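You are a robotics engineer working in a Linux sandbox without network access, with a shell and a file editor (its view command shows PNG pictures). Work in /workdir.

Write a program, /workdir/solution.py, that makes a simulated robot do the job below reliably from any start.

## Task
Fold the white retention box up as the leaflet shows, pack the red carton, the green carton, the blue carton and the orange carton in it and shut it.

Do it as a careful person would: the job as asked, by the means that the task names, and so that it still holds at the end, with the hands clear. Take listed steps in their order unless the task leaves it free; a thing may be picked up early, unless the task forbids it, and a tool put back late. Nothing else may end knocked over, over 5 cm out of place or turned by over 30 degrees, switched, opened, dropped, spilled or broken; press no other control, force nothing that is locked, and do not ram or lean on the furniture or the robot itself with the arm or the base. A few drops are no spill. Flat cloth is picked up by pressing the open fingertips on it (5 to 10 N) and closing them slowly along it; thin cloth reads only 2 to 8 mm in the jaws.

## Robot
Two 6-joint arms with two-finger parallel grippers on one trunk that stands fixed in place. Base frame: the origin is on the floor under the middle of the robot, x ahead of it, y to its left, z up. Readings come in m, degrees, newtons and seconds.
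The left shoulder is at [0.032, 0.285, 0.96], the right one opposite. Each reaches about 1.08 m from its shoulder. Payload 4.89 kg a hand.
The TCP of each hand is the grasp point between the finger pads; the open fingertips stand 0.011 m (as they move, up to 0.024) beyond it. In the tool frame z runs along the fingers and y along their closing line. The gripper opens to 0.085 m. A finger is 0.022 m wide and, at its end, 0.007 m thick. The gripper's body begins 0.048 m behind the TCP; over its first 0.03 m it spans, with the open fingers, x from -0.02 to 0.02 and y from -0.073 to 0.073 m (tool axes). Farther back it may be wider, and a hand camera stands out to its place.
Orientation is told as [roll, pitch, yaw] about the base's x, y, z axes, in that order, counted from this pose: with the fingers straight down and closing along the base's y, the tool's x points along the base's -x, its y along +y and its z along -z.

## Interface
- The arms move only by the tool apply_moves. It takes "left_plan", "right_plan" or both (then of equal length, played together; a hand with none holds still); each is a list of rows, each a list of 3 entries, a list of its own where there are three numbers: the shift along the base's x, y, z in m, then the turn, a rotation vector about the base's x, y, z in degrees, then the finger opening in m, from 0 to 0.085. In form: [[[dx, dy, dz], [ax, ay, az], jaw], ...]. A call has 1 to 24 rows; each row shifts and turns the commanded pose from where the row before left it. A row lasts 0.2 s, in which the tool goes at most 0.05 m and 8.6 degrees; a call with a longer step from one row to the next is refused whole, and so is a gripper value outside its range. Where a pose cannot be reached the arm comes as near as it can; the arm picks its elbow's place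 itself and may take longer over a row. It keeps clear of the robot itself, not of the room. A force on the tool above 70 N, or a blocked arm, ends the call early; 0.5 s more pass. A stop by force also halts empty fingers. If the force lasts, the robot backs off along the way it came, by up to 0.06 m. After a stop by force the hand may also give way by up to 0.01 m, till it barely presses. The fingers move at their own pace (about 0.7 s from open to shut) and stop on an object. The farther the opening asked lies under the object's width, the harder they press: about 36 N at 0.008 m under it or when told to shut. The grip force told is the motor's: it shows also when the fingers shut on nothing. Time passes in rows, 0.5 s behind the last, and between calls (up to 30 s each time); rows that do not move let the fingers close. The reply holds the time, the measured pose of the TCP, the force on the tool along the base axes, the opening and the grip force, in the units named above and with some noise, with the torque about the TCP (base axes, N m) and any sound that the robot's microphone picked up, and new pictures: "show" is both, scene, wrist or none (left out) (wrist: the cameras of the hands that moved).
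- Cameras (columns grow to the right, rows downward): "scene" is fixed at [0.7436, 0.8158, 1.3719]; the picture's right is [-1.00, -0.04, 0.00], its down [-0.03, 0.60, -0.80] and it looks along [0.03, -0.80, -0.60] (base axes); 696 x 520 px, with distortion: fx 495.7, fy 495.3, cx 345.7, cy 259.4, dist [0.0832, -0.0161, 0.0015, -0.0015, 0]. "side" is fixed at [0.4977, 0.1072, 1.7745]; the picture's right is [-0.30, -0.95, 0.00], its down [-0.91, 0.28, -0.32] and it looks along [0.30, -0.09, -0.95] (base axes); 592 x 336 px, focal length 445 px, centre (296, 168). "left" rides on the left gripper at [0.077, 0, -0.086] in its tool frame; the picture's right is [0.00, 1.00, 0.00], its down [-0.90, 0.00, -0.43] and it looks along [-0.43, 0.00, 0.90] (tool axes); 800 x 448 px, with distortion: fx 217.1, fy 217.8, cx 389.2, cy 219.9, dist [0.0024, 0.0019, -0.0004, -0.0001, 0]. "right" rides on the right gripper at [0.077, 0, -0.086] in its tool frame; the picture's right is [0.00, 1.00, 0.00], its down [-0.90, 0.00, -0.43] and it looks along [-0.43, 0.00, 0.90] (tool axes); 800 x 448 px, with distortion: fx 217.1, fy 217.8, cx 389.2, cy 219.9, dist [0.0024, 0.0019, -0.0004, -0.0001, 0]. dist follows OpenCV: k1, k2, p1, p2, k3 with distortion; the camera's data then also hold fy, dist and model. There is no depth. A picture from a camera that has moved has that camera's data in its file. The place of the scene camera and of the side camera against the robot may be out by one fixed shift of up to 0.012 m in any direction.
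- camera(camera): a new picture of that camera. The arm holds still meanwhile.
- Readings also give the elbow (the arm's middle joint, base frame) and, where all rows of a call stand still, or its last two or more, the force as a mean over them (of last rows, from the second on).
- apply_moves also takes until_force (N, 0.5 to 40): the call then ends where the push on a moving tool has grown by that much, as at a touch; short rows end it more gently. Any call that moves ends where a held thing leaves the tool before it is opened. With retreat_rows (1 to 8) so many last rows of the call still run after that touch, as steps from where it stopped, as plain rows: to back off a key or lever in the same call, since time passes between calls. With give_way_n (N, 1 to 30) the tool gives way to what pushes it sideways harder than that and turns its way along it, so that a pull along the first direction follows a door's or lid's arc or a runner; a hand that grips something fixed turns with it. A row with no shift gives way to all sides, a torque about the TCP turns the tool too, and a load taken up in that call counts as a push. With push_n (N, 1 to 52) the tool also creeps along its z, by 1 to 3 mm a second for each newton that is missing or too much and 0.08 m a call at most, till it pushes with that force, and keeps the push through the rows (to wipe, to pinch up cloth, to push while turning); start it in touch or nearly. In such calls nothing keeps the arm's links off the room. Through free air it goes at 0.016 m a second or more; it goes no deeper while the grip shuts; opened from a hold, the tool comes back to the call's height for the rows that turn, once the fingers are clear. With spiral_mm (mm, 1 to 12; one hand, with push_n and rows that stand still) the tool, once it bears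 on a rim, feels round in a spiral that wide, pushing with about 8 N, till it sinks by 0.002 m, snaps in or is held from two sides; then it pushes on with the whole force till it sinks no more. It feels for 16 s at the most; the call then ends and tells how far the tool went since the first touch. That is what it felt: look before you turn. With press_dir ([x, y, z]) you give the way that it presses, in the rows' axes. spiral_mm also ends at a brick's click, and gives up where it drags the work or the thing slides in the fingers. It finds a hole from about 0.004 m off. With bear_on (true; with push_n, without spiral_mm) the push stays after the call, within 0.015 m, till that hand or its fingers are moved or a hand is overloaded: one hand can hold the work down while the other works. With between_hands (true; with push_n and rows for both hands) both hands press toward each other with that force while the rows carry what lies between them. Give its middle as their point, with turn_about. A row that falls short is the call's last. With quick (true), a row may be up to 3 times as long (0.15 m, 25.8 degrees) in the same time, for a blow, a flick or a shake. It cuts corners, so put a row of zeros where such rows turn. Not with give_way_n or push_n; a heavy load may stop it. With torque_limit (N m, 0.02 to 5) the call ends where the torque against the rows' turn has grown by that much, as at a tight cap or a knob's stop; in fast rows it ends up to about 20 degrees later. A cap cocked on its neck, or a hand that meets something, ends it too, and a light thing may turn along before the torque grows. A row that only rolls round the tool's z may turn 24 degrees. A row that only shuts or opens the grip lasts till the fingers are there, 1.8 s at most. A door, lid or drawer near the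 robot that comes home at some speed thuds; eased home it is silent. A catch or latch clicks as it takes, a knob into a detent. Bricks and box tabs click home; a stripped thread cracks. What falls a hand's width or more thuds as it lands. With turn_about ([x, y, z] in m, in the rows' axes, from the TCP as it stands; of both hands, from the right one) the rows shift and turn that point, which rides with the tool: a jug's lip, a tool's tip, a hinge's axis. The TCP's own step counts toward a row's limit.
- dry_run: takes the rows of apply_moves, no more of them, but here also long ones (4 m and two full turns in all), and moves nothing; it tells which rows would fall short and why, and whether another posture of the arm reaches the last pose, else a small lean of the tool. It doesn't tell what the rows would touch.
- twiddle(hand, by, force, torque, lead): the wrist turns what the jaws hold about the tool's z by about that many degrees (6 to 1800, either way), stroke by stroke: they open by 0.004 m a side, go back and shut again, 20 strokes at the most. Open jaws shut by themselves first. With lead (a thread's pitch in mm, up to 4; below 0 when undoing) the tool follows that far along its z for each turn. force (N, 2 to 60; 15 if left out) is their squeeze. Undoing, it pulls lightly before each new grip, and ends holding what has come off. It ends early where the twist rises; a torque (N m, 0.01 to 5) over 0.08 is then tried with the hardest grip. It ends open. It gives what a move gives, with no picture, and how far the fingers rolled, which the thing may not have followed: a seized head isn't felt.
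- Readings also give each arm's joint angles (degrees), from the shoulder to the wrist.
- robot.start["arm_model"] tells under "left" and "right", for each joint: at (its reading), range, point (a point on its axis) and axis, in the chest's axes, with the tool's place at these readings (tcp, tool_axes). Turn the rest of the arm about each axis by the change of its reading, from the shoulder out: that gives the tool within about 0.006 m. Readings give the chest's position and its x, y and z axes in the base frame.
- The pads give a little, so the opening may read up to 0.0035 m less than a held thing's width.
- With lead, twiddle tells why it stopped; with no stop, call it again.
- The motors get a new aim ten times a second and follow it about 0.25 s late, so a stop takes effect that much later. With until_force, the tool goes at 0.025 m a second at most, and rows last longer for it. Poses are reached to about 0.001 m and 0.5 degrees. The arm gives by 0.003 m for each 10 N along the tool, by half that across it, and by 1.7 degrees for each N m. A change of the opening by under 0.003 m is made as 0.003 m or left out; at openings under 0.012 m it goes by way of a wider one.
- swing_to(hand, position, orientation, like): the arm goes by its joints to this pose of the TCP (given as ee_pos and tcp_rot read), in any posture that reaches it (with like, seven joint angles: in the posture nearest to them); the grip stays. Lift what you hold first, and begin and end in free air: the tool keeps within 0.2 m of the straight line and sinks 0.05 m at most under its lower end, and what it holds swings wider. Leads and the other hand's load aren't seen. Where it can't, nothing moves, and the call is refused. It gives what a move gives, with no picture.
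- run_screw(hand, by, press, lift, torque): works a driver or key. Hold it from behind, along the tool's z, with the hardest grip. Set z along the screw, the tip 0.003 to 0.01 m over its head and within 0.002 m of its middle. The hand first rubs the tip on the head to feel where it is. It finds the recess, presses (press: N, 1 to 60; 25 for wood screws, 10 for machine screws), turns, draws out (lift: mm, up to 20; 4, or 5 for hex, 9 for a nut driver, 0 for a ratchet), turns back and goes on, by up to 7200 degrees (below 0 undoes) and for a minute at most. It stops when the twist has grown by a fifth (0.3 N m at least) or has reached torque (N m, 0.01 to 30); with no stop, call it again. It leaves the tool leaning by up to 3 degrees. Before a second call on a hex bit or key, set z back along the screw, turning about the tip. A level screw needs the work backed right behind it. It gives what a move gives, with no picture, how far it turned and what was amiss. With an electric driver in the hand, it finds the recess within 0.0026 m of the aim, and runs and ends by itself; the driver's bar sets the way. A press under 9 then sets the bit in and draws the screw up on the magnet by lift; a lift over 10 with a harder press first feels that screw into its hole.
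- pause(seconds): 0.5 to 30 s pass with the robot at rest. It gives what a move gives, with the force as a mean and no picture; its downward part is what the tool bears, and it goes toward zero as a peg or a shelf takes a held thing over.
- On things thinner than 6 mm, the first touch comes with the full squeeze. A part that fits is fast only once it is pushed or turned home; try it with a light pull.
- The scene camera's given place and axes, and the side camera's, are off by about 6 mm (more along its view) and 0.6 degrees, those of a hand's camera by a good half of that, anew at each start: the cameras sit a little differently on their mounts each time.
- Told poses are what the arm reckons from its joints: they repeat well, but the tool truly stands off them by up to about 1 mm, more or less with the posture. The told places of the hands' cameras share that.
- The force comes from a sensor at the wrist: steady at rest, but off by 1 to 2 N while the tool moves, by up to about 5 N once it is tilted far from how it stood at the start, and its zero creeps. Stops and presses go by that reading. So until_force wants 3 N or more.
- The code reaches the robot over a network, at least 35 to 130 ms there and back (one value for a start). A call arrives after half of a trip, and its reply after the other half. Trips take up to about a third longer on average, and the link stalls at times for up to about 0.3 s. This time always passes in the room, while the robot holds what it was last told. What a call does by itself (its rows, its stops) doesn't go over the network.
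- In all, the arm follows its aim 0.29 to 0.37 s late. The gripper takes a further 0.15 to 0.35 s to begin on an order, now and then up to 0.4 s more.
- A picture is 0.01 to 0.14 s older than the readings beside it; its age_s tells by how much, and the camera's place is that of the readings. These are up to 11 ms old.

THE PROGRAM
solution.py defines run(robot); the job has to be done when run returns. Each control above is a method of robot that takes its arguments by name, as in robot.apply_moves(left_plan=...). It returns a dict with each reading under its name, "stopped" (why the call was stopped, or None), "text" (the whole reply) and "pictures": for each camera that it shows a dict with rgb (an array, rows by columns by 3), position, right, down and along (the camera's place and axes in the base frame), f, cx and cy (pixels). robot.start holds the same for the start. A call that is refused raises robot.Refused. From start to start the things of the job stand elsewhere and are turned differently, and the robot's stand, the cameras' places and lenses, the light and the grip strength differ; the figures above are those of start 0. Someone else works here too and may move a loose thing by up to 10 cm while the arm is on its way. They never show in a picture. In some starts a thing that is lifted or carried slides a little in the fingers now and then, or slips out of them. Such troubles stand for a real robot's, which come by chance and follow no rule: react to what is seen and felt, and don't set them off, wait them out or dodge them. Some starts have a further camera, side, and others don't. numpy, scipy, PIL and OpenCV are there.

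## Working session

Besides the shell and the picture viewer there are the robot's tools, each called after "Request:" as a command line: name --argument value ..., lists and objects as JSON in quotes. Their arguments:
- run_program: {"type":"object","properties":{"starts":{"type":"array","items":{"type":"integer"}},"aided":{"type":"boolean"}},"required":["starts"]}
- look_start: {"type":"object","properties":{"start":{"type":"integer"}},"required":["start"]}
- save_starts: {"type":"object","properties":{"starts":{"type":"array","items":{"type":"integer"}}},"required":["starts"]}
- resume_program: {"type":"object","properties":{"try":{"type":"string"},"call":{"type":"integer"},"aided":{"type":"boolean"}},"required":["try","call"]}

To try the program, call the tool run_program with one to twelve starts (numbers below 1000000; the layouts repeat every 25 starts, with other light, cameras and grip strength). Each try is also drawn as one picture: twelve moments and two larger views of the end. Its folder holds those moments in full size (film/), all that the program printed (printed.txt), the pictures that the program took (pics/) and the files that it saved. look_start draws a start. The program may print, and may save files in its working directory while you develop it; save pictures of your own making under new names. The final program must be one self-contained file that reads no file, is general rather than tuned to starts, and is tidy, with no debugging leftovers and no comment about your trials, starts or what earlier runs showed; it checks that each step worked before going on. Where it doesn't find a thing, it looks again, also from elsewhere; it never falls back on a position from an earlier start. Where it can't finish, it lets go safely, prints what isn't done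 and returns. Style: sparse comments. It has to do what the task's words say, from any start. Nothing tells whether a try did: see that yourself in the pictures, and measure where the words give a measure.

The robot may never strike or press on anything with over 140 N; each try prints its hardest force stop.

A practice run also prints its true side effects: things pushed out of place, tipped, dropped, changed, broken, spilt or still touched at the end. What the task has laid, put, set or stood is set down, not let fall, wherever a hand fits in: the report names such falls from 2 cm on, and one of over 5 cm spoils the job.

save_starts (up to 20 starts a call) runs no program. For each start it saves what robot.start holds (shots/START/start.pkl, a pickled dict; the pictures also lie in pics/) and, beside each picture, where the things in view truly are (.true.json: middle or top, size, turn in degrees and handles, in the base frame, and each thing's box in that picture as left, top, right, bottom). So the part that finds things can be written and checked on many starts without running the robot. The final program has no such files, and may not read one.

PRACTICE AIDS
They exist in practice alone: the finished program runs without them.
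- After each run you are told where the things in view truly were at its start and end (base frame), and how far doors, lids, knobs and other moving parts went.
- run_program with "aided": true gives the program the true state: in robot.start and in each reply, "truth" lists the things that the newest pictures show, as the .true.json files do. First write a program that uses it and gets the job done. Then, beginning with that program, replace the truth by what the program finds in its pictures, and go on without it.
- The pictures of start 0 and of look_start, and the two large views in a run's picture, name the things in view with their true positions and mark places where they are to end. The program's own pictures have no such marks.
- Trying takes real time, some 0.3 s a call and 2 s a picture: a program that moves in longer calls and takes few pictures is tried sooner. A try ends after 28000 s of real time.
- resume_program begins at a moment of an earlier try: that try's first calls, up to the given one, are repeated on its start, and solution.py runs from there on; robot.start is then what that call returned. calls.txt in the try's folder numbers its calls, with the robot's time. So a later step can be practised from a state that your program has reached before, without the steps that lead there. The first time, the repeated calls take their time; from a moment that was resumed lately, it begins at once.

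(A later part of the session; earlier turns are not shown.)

```bash
cd /workdir/dev; ls; cat lib1.py; echo ------; cat m1.py; echo ------; cat r1.py; cat /workdir/last
```

```text
camlib.py
e1.py
e2.py
e3.py
e4.py
e5.py
e6.py
fitgeo.py
fl.py
kin.py
lib0.py
lib1.py
log.txt
m1.py
r1.py
r2.py
r3.py
rep.py
t1.py
t2.py
import numpy as np, cv2, json, pickle
from scipy.spatial.transform import Rotation as Rot
np.set_printoptions(precision=1, suppress=True, linewidth=200)
_log = []
def print(*a):
    _log.append(' '.join(str(x) for x in a)); open('log.txt', 'w').write('\n'.join(_log) + '\n')
R0 = np.diag([-1., 1., -1.]); TABLE = 740.
L, F = 'left', 'right'
def sin(a): return np.sin(np.radians(a))
def cos(a): return np.cos(np.radians(a))
def rv(*v): return Rot.from_rotvec(np.radians(v)).as_matrix()
def vec(*v): return np.array(v, float)
def ext(w): return 11 + 57.2 * (np.sqrt(1 - ((w / 2 - 5) / 57.2) ** 2) - 0.755)
def tool(cam=180, lx=0, ly=0): return rv(-ly, lx, 0) @ rv(0, 0, cam - 180) @ R0
class Halt(Exception): pass
class Bot:
    def __init__(s, robot, side=1):
        s.r = robot; s.M = np.diag([1., side, 1.]); s.side = side; s.real = {L: L, F: F} if side > 0 else {L: F, F: L}
        s.truth = {}; s.note(robot.start); s.jaw = {h: min(85, s.width(h)) for h in (L, F)}; s.B = np.eye(3); s.c = vec(0, 0, TABLE)
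    def note(s, o):
        if 'left_ee_pos' in o: s.last = o
        t = o.get('truth')
        if t:
            if isinstance(t, dict): t = t.get('things', t)
            for x in t: s.truth[x['name']] = x
        odd = [k + ': ' + str(o[k]) for k in o if not (k in ('stopped', 'text', 'time_s', 'chest position', 'chest axes', 'pictures', 'truth', 'arm_model', 'taken') or k.split('_')[0] in (L, F) or 'allow' in k or k.startswith('stop'))]
        if odd: print('  note', str(odd)[:230])
        return o
    def pose(s, h):
        h = s.real[h]
        return s.M @ s.last[h + '_ee_pos'] * 1000, s.M @ Rot.from_euler('xyz', s.last[h + '_tcp_rot'], degrees=True).as_matrix() @ R0 @ s.M
    def force(s, h): return s.M @ s.last[s.real[h] + '_contact_force']
    def width(s, h): return s.last[s.real[h] + '_width'] * 1000
    def at(s, p, R, jaw=0, off=(0, 0)):
        R = s.B @ R
        return s.c + s.B @ p - R @ [off[0], off[1], ext(jaw)], R, jaw
    def tip(s, h, off=(0, 0)):
        p, R = s.pose(h)
        return s.B.T @ (p + R @ [off[0], off[1], ext(s.width(h))] - s.c)
    def by(s, h, d, jaw=None):
        p, R = s.pose(h)
        return p + s.B @ d, R, s.jaw[h] if jaw is None else jaw
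    def go(s, paths, step=45, turn=8.4, wait=0, still=0, show=None, **kw):
        cur = {h: s.pose(h) for h in paths}; poses = [{h: (*cur[h], paths[h][0][2]) for h in paths}] * wait
        for i in range(max(map(len, paths.values()))):
            d = {}; k = 1
            for h, path in paths.items():
                p, R, j = path[min(i, len(path) - 1)]
                d[h] = (*cur[h], p - cur[h][0], np.degrees(Rot.from_matrix(R @ cur[h][1].T).as_rotvec()), j); cur[h] = (p, R)
                k = max(k, int(np.ceil(max(np.linalg.norm(d[h][2]) / step, np.linalg.norm(d[h][3]) / turn) - 1e-6)))
            poses += [{h: (p + dp * t, rv(*w * t) @ R, j) for h, (p, R, dp, w, j) in d.items()} for t in np.arange(1, k + 1) / k]
        poses += poses[-1:] * still
        if 'press_dir' in kw: kw['press_dir'] = (s.M @ s.B @ kw['press_dir']).tolist()
        while poses:
            cur = {h: s.pose(h) for h in paths}; rows = {h: [] for h in paths}; n = 0
            while n < len(poses) and len(rows[h]) < 24:
                d = {h: (p - cur[h][0], np.degrees(Rot.from_matrix(R @ cur[h][1].T).as_rotvec()), j) for h, (p, R, j) in poses[n].items()}
                k = max(1, *[max(np.linalg.norm(dp) / 49, np.linalg.norm(w) / 8.55) for dp, w, j in d.values()])
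                for h, (dp, w, j) in d.items():
                    rows[h].append([(s.M @ dp / k / 1000).round(7).tolist(), (s.side * s.M @ w / k).round(4).tolist(), j / 1000]); s.jaw[h] = j
                    cur[h] = (cur[h][0] + dp / k, rv(*w / k) @ cur[h][1])
                n += k == 1
            args = {s.real[h] + '_plan': rows[h] for h in paths}
            if show and n == len(poses): args['show'] = show
            o = s.note(s.r.apply_moves(**args, **kw)); why = str(o['stopped'])
            if 'left the tool' in why: n = int(why.split('row')[1].split()[0]) - 1; print('  (left the tool)')
            elif 'as much' in why: return False
            elif o['stopped'] or any('reach' in k for k in o):
                s.rep('STOP ' + why[:90], h); raise Halt
            poses = poses[n:]
        return True
    def cam(s, c): return s.note(s.r.camera(camera=s.real.get(c, c)))['pictures']
    def look(s):
        b = s.truth['white retention box']; c = s.M @ b['centre'] * 1000
        s.c = vec(c[0], c[1], TABLE); s.B = rv(0, 0, b['yaw'] if s.side > 0 else 180 - b['yaw'])
    def ang(s):
        sh = lambda n: ''.join(w[0] for w in n[20:].split()).upper()
        t = s.truth.get('white retention box')
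        return ' '.join('%s=%.0f' % (sh(n), t['now']) for n, t in s.truth.items() if 'now' in t and abs(t['now']) > 0.5) + (' box %s %s %s' % (np.array(t['centre']) * 1000, t['yaw'], t['tilt']) if t else '')
    def rep(s, tag, h=L):
        print(tag, 't=%.0f' % s.last['time_s'], 'tip', s.tip(h), 'F', s.B.T @ s.force(h), 'other', s.B.T @ s.force(L if h == F else F), s.ang())
------
DOWN = vec(0, 0, -1); UP = -DOWN
def hold(b, h, x, y, R, via=()):
    b.go({h: [*via, b.at(vec(x, y, 90), R), b.at(vec(x, y, 12), R)]})
    b.go({h: [b.by(h, vec(0, 0, 0))]}, still=3, push_n=35, bear_on=True, press_dir=DOWN)
def unhold(b, h, y):
    b.go({h: [b.by(h, vec(0, 0, 20)), b.by(h, vec(0, np.sign(y) * 30, 90)), b.at(vec(0, y, 110), tool(np.sign(y) * 90, 0, np.sign(y) * 10))]})
def drag(b, c, yaw, force=8):
    G = {F: (vec(0, -100, 0), tool(180, -8, -8)), L: (vec(0, 160, 0), tool(180, -8, 8))}
    b.go({h: [b.at(p + [0, 0, 60], R), b.at(p + [0, 0, 9], R)] for h, (p, R) in G.items()})
    b.go({h: [b.by(h, vec(0, 0, 0))] for h in G}, still=2, push_n=force, press_dir=DOWN); b.rep('press')
    G = {h: (b.tip(h), b.B.T @ b.pose(h)[1]) for h in G}; b.c = vec(*c, TABLE); b.B = rv(0, 0, yaw)
    b.go({h: [b.at(p, R)] for h, (p, R) in G.items()}, step=10, turn=3, wait=2, still=2, push_n=force, press_dir=DOWN); b.rep('drag')
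    b.go({h: [b.by(h, vec(0, 0, 60))] for h in G})
class Crease:
    """The upright plane across a crease of the base: r outward from the crease, z up."""
    def __init__(s, b, out, hinge, length, cam, along=0):
        s.b = b; s.out = vec(*out, 0); s.hinge = hinge; s.length = length; s.cam = cam; s.along = along; s.side = 0
    def tool(s, lean): return tool(s.cam, s.out[0] * lean, s.out[1] * lean + s.side)
    def at(s, r, z, lean, jaw=0, corner=1):
        R = s.tool(lean); lead = -s.out @ tool(s.cam)[:, :2]
        return s.b.at(s.out * (s.hinge + r) + vec(0, s.along, z), R, jaw, lead * [11 * corner, jaw / 2 + 3.5 + 3.5 * corner])
    def on(s, a, lean, depth, jaw=0):
        t = max(a, 90 - lean)
        return s.at(s.length * cos(a) + 1.5 * sin(a) - depth * cos(t), 1.5 + s.length * sin(a) - 1.5 * cos(a) - depth * sin(t), lean, jaw)
    def prise(s, h, force, top):
        b = s.b
        b.go({h: [s.at(s.length + 8, 80, 2), s.at(s.length + 8, 5, 2)]})
        b.go({h: [s.at(s.length + 8, -5, 2)]}, until_force=3); b.rep('table', h)
        b.go({h: [b.by(h, s.out * -5)]}, still=2, push_n=force, press_dir=-s.out); b.rep('edge', h)
        path = [b.by(h, s.out * (s.length * (cos(a) - 1) - 0.1 * a) + UP * s.length * sin(a)) for a in top * np.linspace(0, 1, 21)[1:] ** 1.5]
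        b.go({h: path}, wait=3, still=1, push_n=force, press_dir=-s.out); b.rep('prised', h)
def steps(n, *keys):
    keys = np.array(keys, float); a = np.linspace(keys[0, 0], keys[-1, 0], n)
    return np.stack([np.interp(a, keys[:, 0], k) for k in keys.T], 1)
def shifted(b, w, d): return w[0] + b.B @ d, w[1], w[2]
def dwell(b, t): b.note(b.r.pause(seconds=t))
def overbend(b, h, c, first):
    c.side = -8; c.along = -25
    path = [c.on(*k) for k in steps(20, *first, (110, 12, 12), (140, 5, 12))]
    b.go({h: [shifted(b, path[0], c.out * 10), *path]}, still=2); b.rep('side', h); dwell(b, 4)
    b.go({h: [c.on(110, 10, 12), c.on(70, 10, 12), c.at(40, 90, 5)]}); b.rep('side rest', h)
def near_side(b):
    c = Crease(b, (-1, 0), 91.4, 53, 180, -25); c.side = -8
    b.go({F: [b.at(vec(-120, -130, 110), tool(180, 0, -10)), c.at(85, 80, 35), c.at(85, -22, 35)]})
    overbend(b, F, c, [(-8, 35, 12), (60, 25, 12)])
def far_side(b):
    c = Crease(b, (1, 0), 91.4, 53, 180, 20)
    b.go({F: [b.at(vec(130, -130, 80), tool())]})
    c.prise(F, 14, 48); b.look()
    b.go({F: [c.at(50, 30, 2), c.at(62, 18, 2)]}, step=10); b.rep('released', F)
    overbend(b, F, c, [(21, 2, 15), (55, 5, 12)])
    b.go({F: [b.at(vec(120, -130, 110), tool(180, 0, -10))]})
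def ear(b, h, sx, sy, top=142):
    def W(a, jaw, z=33):
        d = vec(-sx * sin(a), sy * cos(a), 0)
        return b.at(vec(sx * 92, sy * 73.2, z) + 39 * d, tool(90 * sy + sx * sy * a + 180 * (sx < 0)), jaw)
    b.go({h: [W(0, 45, 90), W(0, 45), W(0, 6)]}, still=2); b.rep('fork %.1f' % b.width(h), h)
    b.go({h: [W(a, 6) for a in np.linspace(0, top, 19)[1:]]}, still=2); b.rep('ear', h); dwell(b, 3)
    b.go({h: [W(a, 6) for a in np.linspace(top, 84, 9)[1:]] + [W(84, 25)]}, still=2)
    b.go({h: [W(84, 25, 90)]}); b.rep('ear rest', h)
def front(b):
    c = Crease(b, (0, -1), 76.5, 110, -90)
    c.prise(F, 13, 42); b.look()
    b.go({F: [c.at(105, 62, 2), c.at(135, 40, 2)]}, step=15); b.rep('released', F)
    c.cam = 180
    path = [c.on(*k) for k in steps(8, (10, 55, 12), (30, 58, 14), (58, 55, 18))]
    b.go({F: [c.at(135, 40, 30), shifted(b, path[0], c.out * 20)]})
    path += [c.on(*k) for k in [(63, 54, 20, 12), (68, 52, 22, 24), (73, 50, 24, 36), (79, 48, 26, 46), (85, 46, 27, 46), (91, 44, 27, 46)]]
    b.go({F: path}, still=1); b.rep('wall up', F)
    path = [c.at(-r * sin(a) + 1.5 * cos(a), 54.6 + r * cos(a) + 1.5 * sin(a), lean, 46, corner) for a, r, lean, corner in steps(8, (12, 31, 42, 1), (60, 38, 28, 1), (90, 43, 20, -1))]
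    b.go({F: path}, still=1); b.rep('top over', F)
    for a, lean in steps(7, (12, 18), (45, 10), (90, 0)):
        r, z = -6.8 - 36 * cos(a) - 1.5 * sin(a), 54.6 - 36 * sin(a) + 1.5 * cos(a)
        b.go({F: [c.at(r, z, lean, (1.5 - r) / cos(lean), -1)]}, step=10, still=1); b.rep('tuck %.1f' % b.width(F), F)
    b.go({F: [b.by(F, vec(0, 0, 0), 0)]}, still=2); b.rep('pinch %.1f' % b.width(F), F)
    b.go({F: [b.by(F, vec(0, 0, 0), 40)]}, still=2); b.rep('open', F)
    b.go({F: [b.by(F, vec(0, 0, 70))]}); b.rep('clear', F)
def place(b, c):
    for i in range(3):
        b.look(); d = vec(*c) - b.c[:2]; yaw = np.degrees(np.arctan2(b.B[1, 0], b.B[0, 0]))
        if np.abs(d).max() < 8 and abs(yaw) < 3: break
        drag(b, c + 0.15 * d, -0.15 * yaw)
def sides(b):
    b.go({F: [b.at(vec(60, -150, 80), tool())]})
    hold(b, L, -10, 25, tool(90, -5, 30)); b.rep('hold'); b.look()
    far_side(b); b.look(); near_side(b); b.look()
def ears(b):
    ear(b, F, -1, -1); ear(b, F, 1, -1); unhold(b, L, 150)
    b.look(); hold(b, F, -20, -15, tool(-90, -8, -27)); b.look()
    ear(b, L, 1, 1); ear(b, L, -1, 1); unhold(b, F, -170)
------
def run(robot):
    try: job(robot)
    except Halt: pass
def job(robot):
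    b = Bot(robot); place(b, (690, -60)); sides(b); ears(b); b.cam(F)
    b.look(); hold(b, L, 0, 15, tool(90, 0, 25)); b.look(); front(b); b.cam(F); b.cam(L)
#!/bin/bash
d=$(ls -dt /workdir/runs/* | head -1); echo $d; date; cut -c1-${1:-230} $d/log.txt
```

```bash
cd /workdir/dev; cat lib1.py m1.py r1.py > ../solution.py; ls ../runs ../start0/pics
```

```text
../runs:
003_start19
004_start19
005_start19
006_start19
007_start19
008_start19
009_start19
010_start19
011_start19
012_start19
013_start19
014_start19
015_start19

../start0/pics:
000_left.json
000_left.png
000_right.json
000_right.png
000_scene.json
000_scene.png
000_side.json
000_side.png
```

Request:
run_program --starts '[19]' --aided true

```text
start 19: the program ran to its end; ended at 181 s after 68 calls; force stops 0; side effects: ret box is still touched; picture: runs/016_start19/film.png
truly, at the start (base frame, m): white retention box middle [0.749, -0.095, 0.741], turned -2.0 degrees; red carton middle [0.802, 0.389, 0.75], turned -116.0 degrees; white retention box inside top [0.749, -0.093, 0.743], turned -2.0 degrees; green carton middle [0.833, 0.281, 0.75], turned 128.0 degrees; blue carton middle [0.67, -0.389, 0.75], turned -167.0 degrees; orange carton middle [0.922, -0.333, 0.75], turned 96.0 degrees; white retention box left front ear middle [0.628, -0.194, 0.741], turned to -0.0 degrees (shut 90.0, open 0.0); white retention box left lid wing middle [0.648, 0.113, 0.741], turned to 0.0 degrees (shut 90.0, open 0.0); white retention box left back ear middle [0.634, 0.011, 0.741], turned to 0.0 degrees (shut 90.0, open 0.0); white retention box inner wall middle [0.744, -0.257, 0.741], turned to -0.0 degrees (shut 90.0, open 0.0); white retention box wall top middle [0.745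, -0.228, 0.741], turned to -0.0 degrees (shut 90.0, open 0.0); white retention box front wall middle [0.746, -0.198, 0.741], turned to -0.0 degrees (shut 90.0, open 0.0); white retention box left side middle [0.631, -0.091, 0.741], turned to -0.0 degrees (shut 90.0, open 0.0); white retention box lid middle [0.755, 0.106, 0.741], turned to 0.0 degrees (shut 90.0, open 0.0); white retention box lid flap middle [0.758, 0.2, 0.741], turned to 0.0 degrees (shut 90.0, open 0.0); white retention box back wall middle [0.752, 0.008, 0.741], turned to -0.0 degrees (shut 90.0, open 0.0)
truly, at the end (base frame, m): white retention box middle [0.7, -0.062, 0.741], turned -1.0 degrees; red carton middle [0.802, 0.389, 0.75], turned -116.0 degrees; white retention box inside top [0.7, -0.06, 0.743], turned -1.0 degrees; green carton middle [0.833, 0.281, 0.75], turned 128.0 degrees; blue carton middle [0.665, -0.365, 0.758], turned 170.0 degrees; orange carton middle [0.922, -0.333, 0.75], turned 96.0 degrees; white retention box back wall middle [0.702, 0.042, 0.741], turned to 0.2 degrees (shut 90.0, open 0.0); white retention box left back ear middle [0.633, 0.019, 0.773], turned to 78.9 degrees (shut 90.0, open 0.0); white retention box right back ear middle [0.77, 0.017, 0.773], turned to 77.3 degrees (shut 90.0, open 0.0); white retention box left side middle [0.604, -0.06, 0.768], turned to 79.2 degrees (shut 90.0, open 0.0); white retention box right side middle [0.797, -0.063, 0.768], turned to 78.5 degrees (shut 90.0, open 0.0); white retention box left front ear middle [0.63, -0.139, 0.773], turned to 78.2 degrees (shut 90.0, open 0.0); white retention box right front ear middle [0.767, -0.142, 0.773], turned to 78.2 degrees (shut 90.0, open 0.0); white retention box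 front wall middle [0.698, -0.165, 0.742], turned to 0.2 degrees (shut 90.0, open 0.0); white retention box wall top middle [0.697, -0.195, 0.742], turned to -0.2 degrees (shut 90.0, open 0.0); white retention box inner wall middle [0.697, -0.224, 0.742], turned to -0.1 degrees (shut 90.0, open 0.0)
truly, parts that move: white retention box left front ear turns from 90 (shut) to 0 (open) degrees: -0 at the start, -4.3 to 137.1 on the way, 78.2 at the end; white retention box left lid wing turns from 90 (shut) to 0 (open) degrees: 0 at the start, 0 to 0.1 on the way, 0.1 at the end; white retention box left back ear turns from 90 (shut) to 0 (open) degrees: 0 at the start, -4.2 to 138 on the way, 78.9 at the end; white retention box inner wall turns from 90 (shut) to 0 (open) degrees: -0 at the start, -0.8 to -0 on the way, -0.1 at the end; white retention box wall top turns from 90 (shut) to 0 (open) degrees: -0 at the start, -0.8 to 0.3 on the way, -0.2 at the end; white retention box front wall turns from 90 (shut) to 0 (open) degrees: -0 at the start, -0 to 0.8 on the way, 0.2 at the end; white retention box left side turns from 90 (shut) to 0 (open) degrees: -0 at the start, -0 to 136.5 on the way, 79.2 at the end; white retention box lid turns from 90 (shut) to 0 (open) degrees: 0 at the start, -0.2 to 0 on the way, -0 at the end
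```

```bash
/workdir/last
```

```text
/workdir/runs/016_start19
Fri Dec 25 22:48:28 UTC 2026
press t=4 tip [ -0.3 159.3   3.7] F [-1.7  0.7  5.7] other [-1.1 -0.7  8.7]  box [749. -95. 741.] -2.0 0
drag t=8 tip [  0.6 159.9   3.4] F [ 1.1 -0.5  5.9] other [ 3.  -1.6  6.4]  box [696. -62. 741.] -1.0 0
hold t=15 tip [-8.9 24.8  7.3] F [-8.5  0.7 32.2] other [-0.2 -0.1 -0.2]  box [696. -62. 741.] -1.0 0
table t=21 tip [163.7  19.8  -0.2] F [-0.4 -0.8  1.5] other [-7.2  1.5 36.5]  box [696. -62. 741.] -1.0 0
edge t=22 tip [155.3  20.2   1.5] F [17.   2.9 -0.4] other [-7.7  1.2 36.8] RS=2 box [696. -62. 741.] -1.0 0
prised t=28 tip [133.4  19.7  38.8] F [ 0.2  0.  -0.2] other [-7.4  1.2 36.4] RS=13 box [696. -62. 741.] -1.0 0
released t=29 tip [164.   19.5  17.1] F [ 0.2 -0.2  0. ] other [-7.6  1.5 36.7] RS=13 box [696. -62. 741.] -1.0 0
side t=35 tip [ 73.8 -24.3  30.5] F [4.3 0.7 2. ] other [-7.6 -1.9 36.5] RFE=-1 RS=135 RBE=-1 box [696. -62. 741.] -1.0 0
side rest t=41 tip [140.8 -24.7  87.2] F [-0.   0.4 -0.4] other [-7.6 -2.  36.4] RFE=-1 RS=78 RBE=-1 box [696. -62. 741.] -1.0 0
side t=52 tip [-72.8 -24.4  29.2] F [-4.3  0.8  3.5] other [-4.7 -1.5 35.3] LFE=-4 LBE=-4 LS=136 RFE=-1 RS=78 RBE=-1 box [696. -62. 741.] -1.0 0
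side rest t=60 tip [-141.7  -24.9   87.6] F [ 0.5 -0.1 -0.4] other [-5.1 -0.8 35.8] LFE=-1 LBE=-1 LS=79 RFE=-1 RS=78 RBE=-1 box [697. -62. 741.] -1.0 0
fork 5.2 t=64 tip [ -92.3 -112.1   33.2] F [-0.1 -0.6  0. ] other [-4.8 -1.2 35.4] LFE=4 LBE=-1 LS=86 RFE=-1 RS=78 RBE=-1 box [697. -62. 741.] -1.0 0
ear t=68 tip [-67.7 -42.3  32.8] F [-0.1 -0.3 -1.4] other [-4.5 -1.5 35.4] LFE=137 LBE=-1 LS=83 RFE=-1 RS=78 RBE=-1 box [697. -62. 741.] -1.0 0
ear rest t=77 tip [-53.6 -76.8  89.9] F [-0.1 -0.  -0.5] other [-4.  -0.9 35. ] LFE=78 LBE=-1 LS=79 RFE=-1 RS=78 RBE=-1 box [697. -62. 741.] -1.0 0
fork 3.2 t=81 tip [  92.2 -112.8   32.7] F [-0.1 -0.1 -1.4] other [-4.1 -1.2 35.6] LFE=78 LBE=-1 LS=79 RS=89 RBE=-1 box [697. -62. 741.] -1.0 0
ear t=86 tip [ 68.6 -42.3  33.4] F [-0.1 -0.5  0.4] other [-3.8 -1.4 35.3] LFE=78 LBE=-1 LS=79 RFE=137 RS=82 RBE=-1 box [697. -62. 741.] -1.0 0
ear rest t=94 tip [ 53.3 -76.8  89.9] F [-0.   0.3 -0.4] other [-3.  -1.5 34.9] LFE=78 LBE=-1 LS=79 RFE=78 RS=78 RBE=-1 box [697. -62. 741.] -1.0 0
fork 6.1 t=105 tip [ 92.5 111.8  31.7] F [-0.4  0.7 -0.3] other [-7.4 -0.6 35.9] LFE=78 LBE=-1 LS=79 RFE=78 RS=85 RBE=4 box [697. -62. 741.] -1.0 0
ear t=110 tip [67.3 42.7 32.9] F [-1.2  0.3 -1.7] other [-6.6 -0.6 35.9] LFE=78 LBE=-1 LS=79 RFE=78 RS=83 RBE=136 box [697. -62. 741.] -1.0 0
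ear rest t=118 tip [53.  77.6 89.8] F [ 0.2  0.  -1.1] other [-5.6 -0.4 35.2] LFE=78 LBE=-1 LS=79 RFE=78 RS=79 RBE=77 box [698. -62. 741.] -1.0 0
fork 6.1 t=123 tip [-90.8 112.2  32.6] F [-0.6  0.1  0.2] other [-5.6 -0.2 35.2] LFE=78 LBE=5 LS=85 RFE=78 RS=79 RBE=77 box [698. -62. 741.] -1.0 0
ear t=127 tip [-68.5  42.4  32.8] F [0.8 0.3 0.4] other [-5.5 -0.2 35.1] LFE=78 LBE=138 LS=82 RFE=78 RS=79 RBE=77 box [698. -62. 741.] -1.0 0
ear rest t=136 tip [-53.7  77.   89.5] F [-0.1  0.1 -0.5] other [-4.5 -0.2 34.8] LFE=78 LBE=79 LS=79 RFE=78 RS=79 RBE=77 box [698. -62. 741.] -1.0 0
table t=147 tip [  -0.1 -205.5   -0.5] F [-0.6 -0.9  1.8] other [-9.9  2.  35.5] LFE=78 LBE=79 LS=79 RFE=78 RS=79 RBE=77 box [699. -62. 741.] -1.0 0
edge t=149 tip [   0.5 -197.5   -0.6] F [  0.5 -18.1   1.7] other [-8.9  3.9 34.7] LFE=78 LBE=79 LS=79 RFE=78 RS=79 RBE=77 box [699. -61. 741.] -1.0 0
prised t=154 tip [   0.4 -151.    72.8] F [ 0.3 -0.4 -0.3] other [-8.1  4.4 34.4] LFE=78 LBE=79 IW=-1 WT=-1 FW=1 LS=79 RFE=78 RS=79 RBE=77 box [699. -61. 741.] -1.0 0
released t=156 tip [   0.  -222.6   40.3] F [ 0.  -0.1 -0.4] other [-8.3  4.4 34.8] LFE=78 LBE=79 IW=-1 WT=-1 FW=1 LS=79 RFE=78 RS=79 RBE=77 box [700. -61. 741.] -1.0 0
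wall up t=164 tip [ -1.9 -94.1  54.4] F [ 1.6  0.4 -0.3] other [-5.7  3.9 35.6] LFE=78 LBE=79 LS=79 RFE=78 RS=78 RBE=77 box [700. -61. 741.] -1.0 0
top over t=166 tip [ -0.1 -56.   48.6] F [0.5 0.2 0.2] other [-5.6  3.8 35.4] LFE=78 LBE=79 LS=79 RFE=78 RS=78 RBE=77 box [700. -61. 741.] -1.0 0
tuck 46.4 t=168 tip [ -0.4 -56.   41.4] F [ 0.4  0.3 -0.1] other [-5.5  3.8 35.7] LFE=78 LBE=79 LS=79 RFE=78 RS=78 RBE=77 box [700. -61. 741.] -1.0 0
tuck 43.2 t=169 tip [  0.5 -56.6  35.5] F [-0.   0.4  0.2] other [-5.6  3.9 35.6] LFE=78 LBE=79 LS=79 RFE=78 RS=78 RBE=77 box [700. -61. 741.] -1.0 0
tuck 38.3 t=171 tip [  0.1 -59.6  30.4] F [0.1 0.2 0. ] other [-5.6  3.9 35.7] LFE=78 LBE=79 LS=79 RFE=78 RS=78 RBE=77 box [700. -61. 741.] -1.0 0
tuck 31.9 t=172 tip [ -0.1 -62.1  24.5] F [-0.1  0.2  0.2] other [-5.4  3.9 35.6] LFE=78 LBE=79 LS=79 RFE=78 RS=78 RBE=77 box [700. -61. 741.] -1.0 0
tuck 25.2 t=174 tip [ -0.3 -64.8  21.3] F [0.1 0.3 0.4] other [-5.3  3.7 35.6] LFE=78 LBE=79 LS=79 RFE=78 RS=78 RBE=77 box [700. -61. 741.] -1.0 0
tuck 18.0 t=175 tip [ -0.  -69.3  20. ] F [ 0.1  0.2 -0.2] other [-4.8  3.4 35.3] LFE=78 LBE=79 LS=79 RFE=78 RS=78 RBE=77 box [700. -61. 741.] -1.0 0
tuck 9.9 t=176 tip [  0.2 -73.1  18.5] F [-0.1  0.1  0. ] other [-5.1  3.5 35.4] LFE=78 LBE=79 LS=79 RFE=78 RS=78 RBE=77 box [700. -61. 741.] -1.0 0
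pinch 0.0 t=178 tip [  0.3 -73.3  19. ] F [-0.1  0.2 -0.4] other [-4.9  3.4 35.6] LFE=78 LBE=79 LS=79 RFE=78 RS=78 RBE=77 box [700. -61. 741.] -1.0 0
open t=180 tip [ -0.2 -73.2  20.5] F [ 0.1 -0.1  0.1] other [-4.7  3.4 35.7] LFE=78 LBE=79 LS=79 RFE=78 RS=78 RBE=77 box [700. -61. 741.] -1.0 0
clear t=181 tip [ -0.3 -73.   90.7] F [-0.1 -0.1 -0.1] other [-4.6  3.4 35.1] LFE=78 LBE=79 LS=79 RFE=78 RS=78 RBE=77 box [700. -62. 741.] -1.0 0
```

View /workdir/runs/016_start19/film.png

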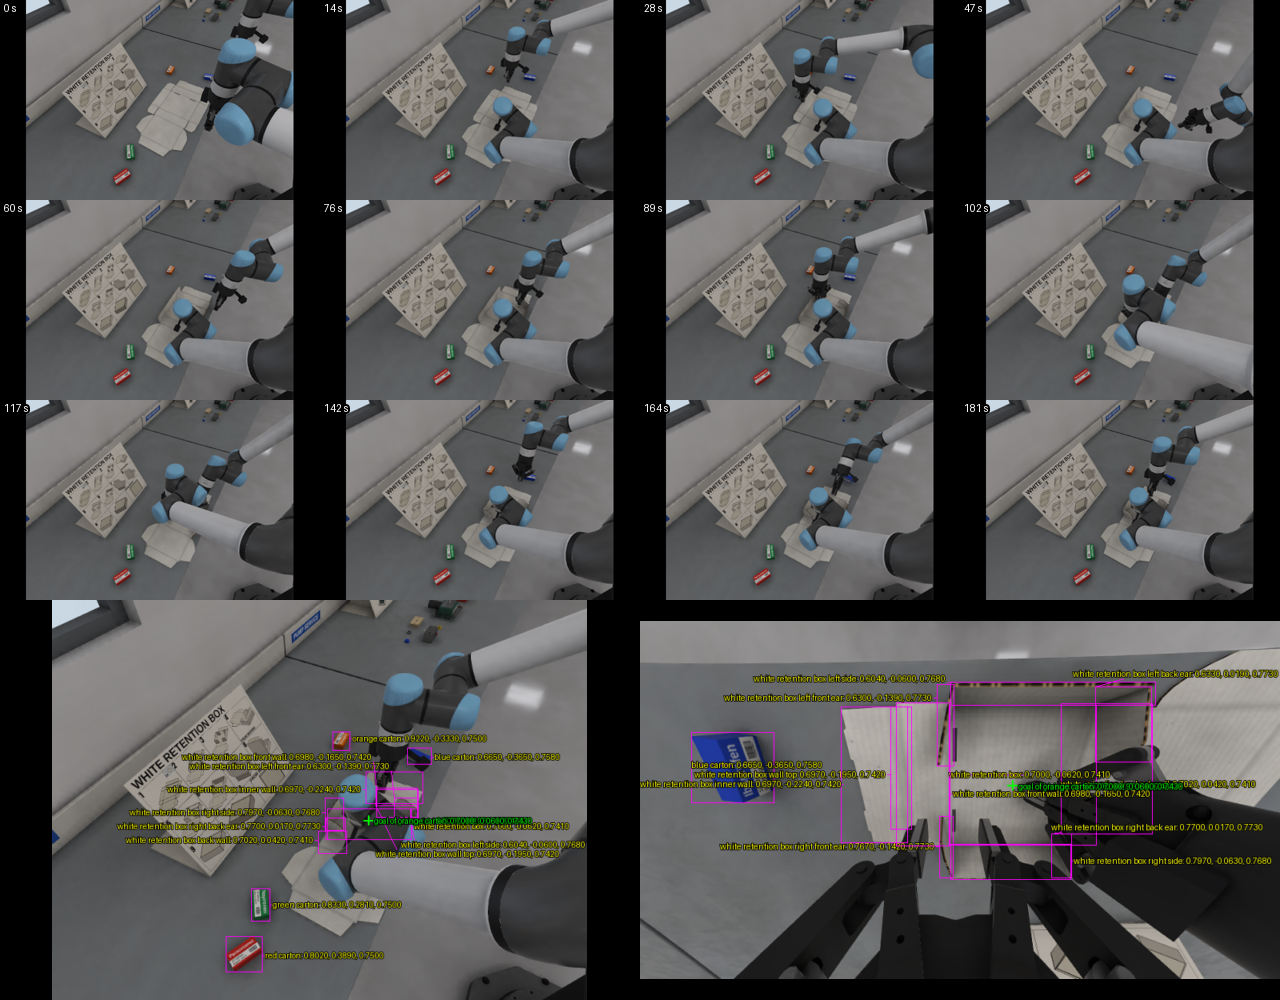

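```bash
cd /workdir; cut -c1-150 runs/016_start19/calls.txt | sed -n '40,58p'; cat dev/kin.py; cat dev/camlib.py
```

```text
40 122.6 s apply_moves
41 127.4 s apply_moves
42 131.0 s pause
43 134.4 s apply_moves
44 135.6 s apply_moves
45 137.6 s apply_moves
46 137.7 s camera
47 142.2 s apply_moves
48 143.8 s apply_moves
49 146.1 s apply_moves
50 147.3 s apply_moves
51 148.7 s apply_moves
52 154.3 s apply_moves
53 156.3 s apply_moves
54 160.1 s apply_moves
55 163.8 s apply_moves
56 166.4 s apply_moves
57 167.6 s apply_moves
58 168.8 s apply_moves
import numpy as np
from scipy.spatial.transform import Rotation as Rot
LO = np.array([-170, -95, 2, -66, -170, -175.]); HI = np.array([170, 112, 164, 273, 170, 175.])
M = np.diag([1., -1., 1.])
def _r(ax, a): return Rot.from_rotvec(np.array(ax, float) * a).as_matrix()
def fk(h, q, pts=False):
    q = np.radians(q)
    R = _r([0, 0, -1], q[0]); b = np.array([0.06, 0.42, 0.96]); P = [b, b + R @ [0, -0.138, 0]]
    R = R @ _r([0, 1, 0], q[1]); P.append(b + R @ [0, -0.138, 0.425]); p = b + R @ [0, -0.007, 0.425]; P.append(p)
    R = R @ _r([0, 1, 0], q[2]); p = p + R @ [0, 0, 0.392]; P.append(p)
    p = p + R @ [0, -0.127, 0]; P.append(p)
    R = R @ _r([0, -1, 0], q[3]) @ _r([0, 1, 0], 0); p = p + R @ [0.1, 0, 0] if False else p
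    R = _r([0, 0, -1], q[0]) @ _r([0, 1, 0], q[1] + q[2] - q[3]); p = p + R @ [0.1, 0, 0]; P.append(p)
    R = R @ _r([1, 0, 0], q[4] - np.pi / 2) @ _r([0, 0, 1], q[5]) @ np.diag([-1., 1, -1]); p = p + R[:, 2] * 0.242; P.append(p)
    if h == 'right': p = M @ p; R = M @ R @ M; P = [M @ x for x in P]
    return (p, R, P) if pts else (p, R)
def ik(h, p, R, flip=False):
    if h == 'right': p = M @ p; R = M @ R @ M
    w = p - R[:, 2] * 0.242 - [0.06, 0.42, 0.96]
    r = np.hypot(w[0], w[1])
    if r < 0.14: return None
    q1 = -(np.arctan2(w[1], w[0]) + np.arcsin(0.134 / r))
    c, s = np.cos(q1), np.sin(q1); A = np.array([[c, s, 0], [-s, c, 0], [0, 0, 1]])
    B = A.T @ R @ np.diag([-1., 1, -1]); w = A.T @ w
    e = np.arcsin(np.clip(-B[1, 2], -1, 1)); t = np.arctan2(B[0, 2], B[2, 2]); q6 = np.arctan2(B[1, 0], B[1, 1])
    if flip: e = -np.pi - e; t += np.pi; q6 = (q6 + 2 * np.pi) % (2 * np.pi) - np.pi
    x = w[0] - 0.1 * np.cos(t); z = w[2] + 0.1 * np.sin(t); d2 = x * x + z * z
    c3 = (d2 - 0.425 ** 2 - 0.392 ** 2) / (2 * 0.425 * 0.392)
    if abs(c3) > 1: return None
    q3 = np.arccos(c3); q2 = np.arctan2(x, z) - np.arctan2(0.392 * np.sin(q3), 0.425 + 0.392 * c3)
    return np.degrees([q1, q2, q3, q2 + q3 - t, e + np.pi / 2, q6])
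def ok(h, p, R, m=0):
    q = ik(h, np.array(p, float), R)
    return q is not None and (q >= LO + m).all() and (q <= HI - m).all()
import numpy as np, cv2, json, glob, os
from scipy.spatial.transform import Rotation as Rot
def load(png):
    c = json.load(open(png[:-4] + '.json')); c = {k: (np.array(v) if isinstance(v, list) else v) for k, v in c.items()}
    c['rgb'] = cv2.imread(png)[..., ::-1].copy(); return c
def proj(c, P):
    R = np.array([c['right'], c['down'], c['along']]); X = (P - c['position']) @ R.T
    z = np.maximum(X[..., 2], 1e-3); x = X[..., 0] / z; y = X[..., 1] / z; k1, k2, p1, p2, k3 = c.get('dist', np.zeros(5)); r = np.minimum(x * x + y * y, 8)
    g = 1 + k1 * r + k2 * r * r + k3 * r ** 3
    return np.stack([(x * g + 2 * p1 * x * y + p2 * (r + 2 * x * x)) * c['f'] + c['cx'], (y * g + p1 * (r + 2 * y * y) + 2 * p2 * x * y) * c.get('fy', c['f']) + c['cy']], -1)
def lastrun(): return max(glob.glob('/workdir/runs/*'), key=os.path.getmtime)
```

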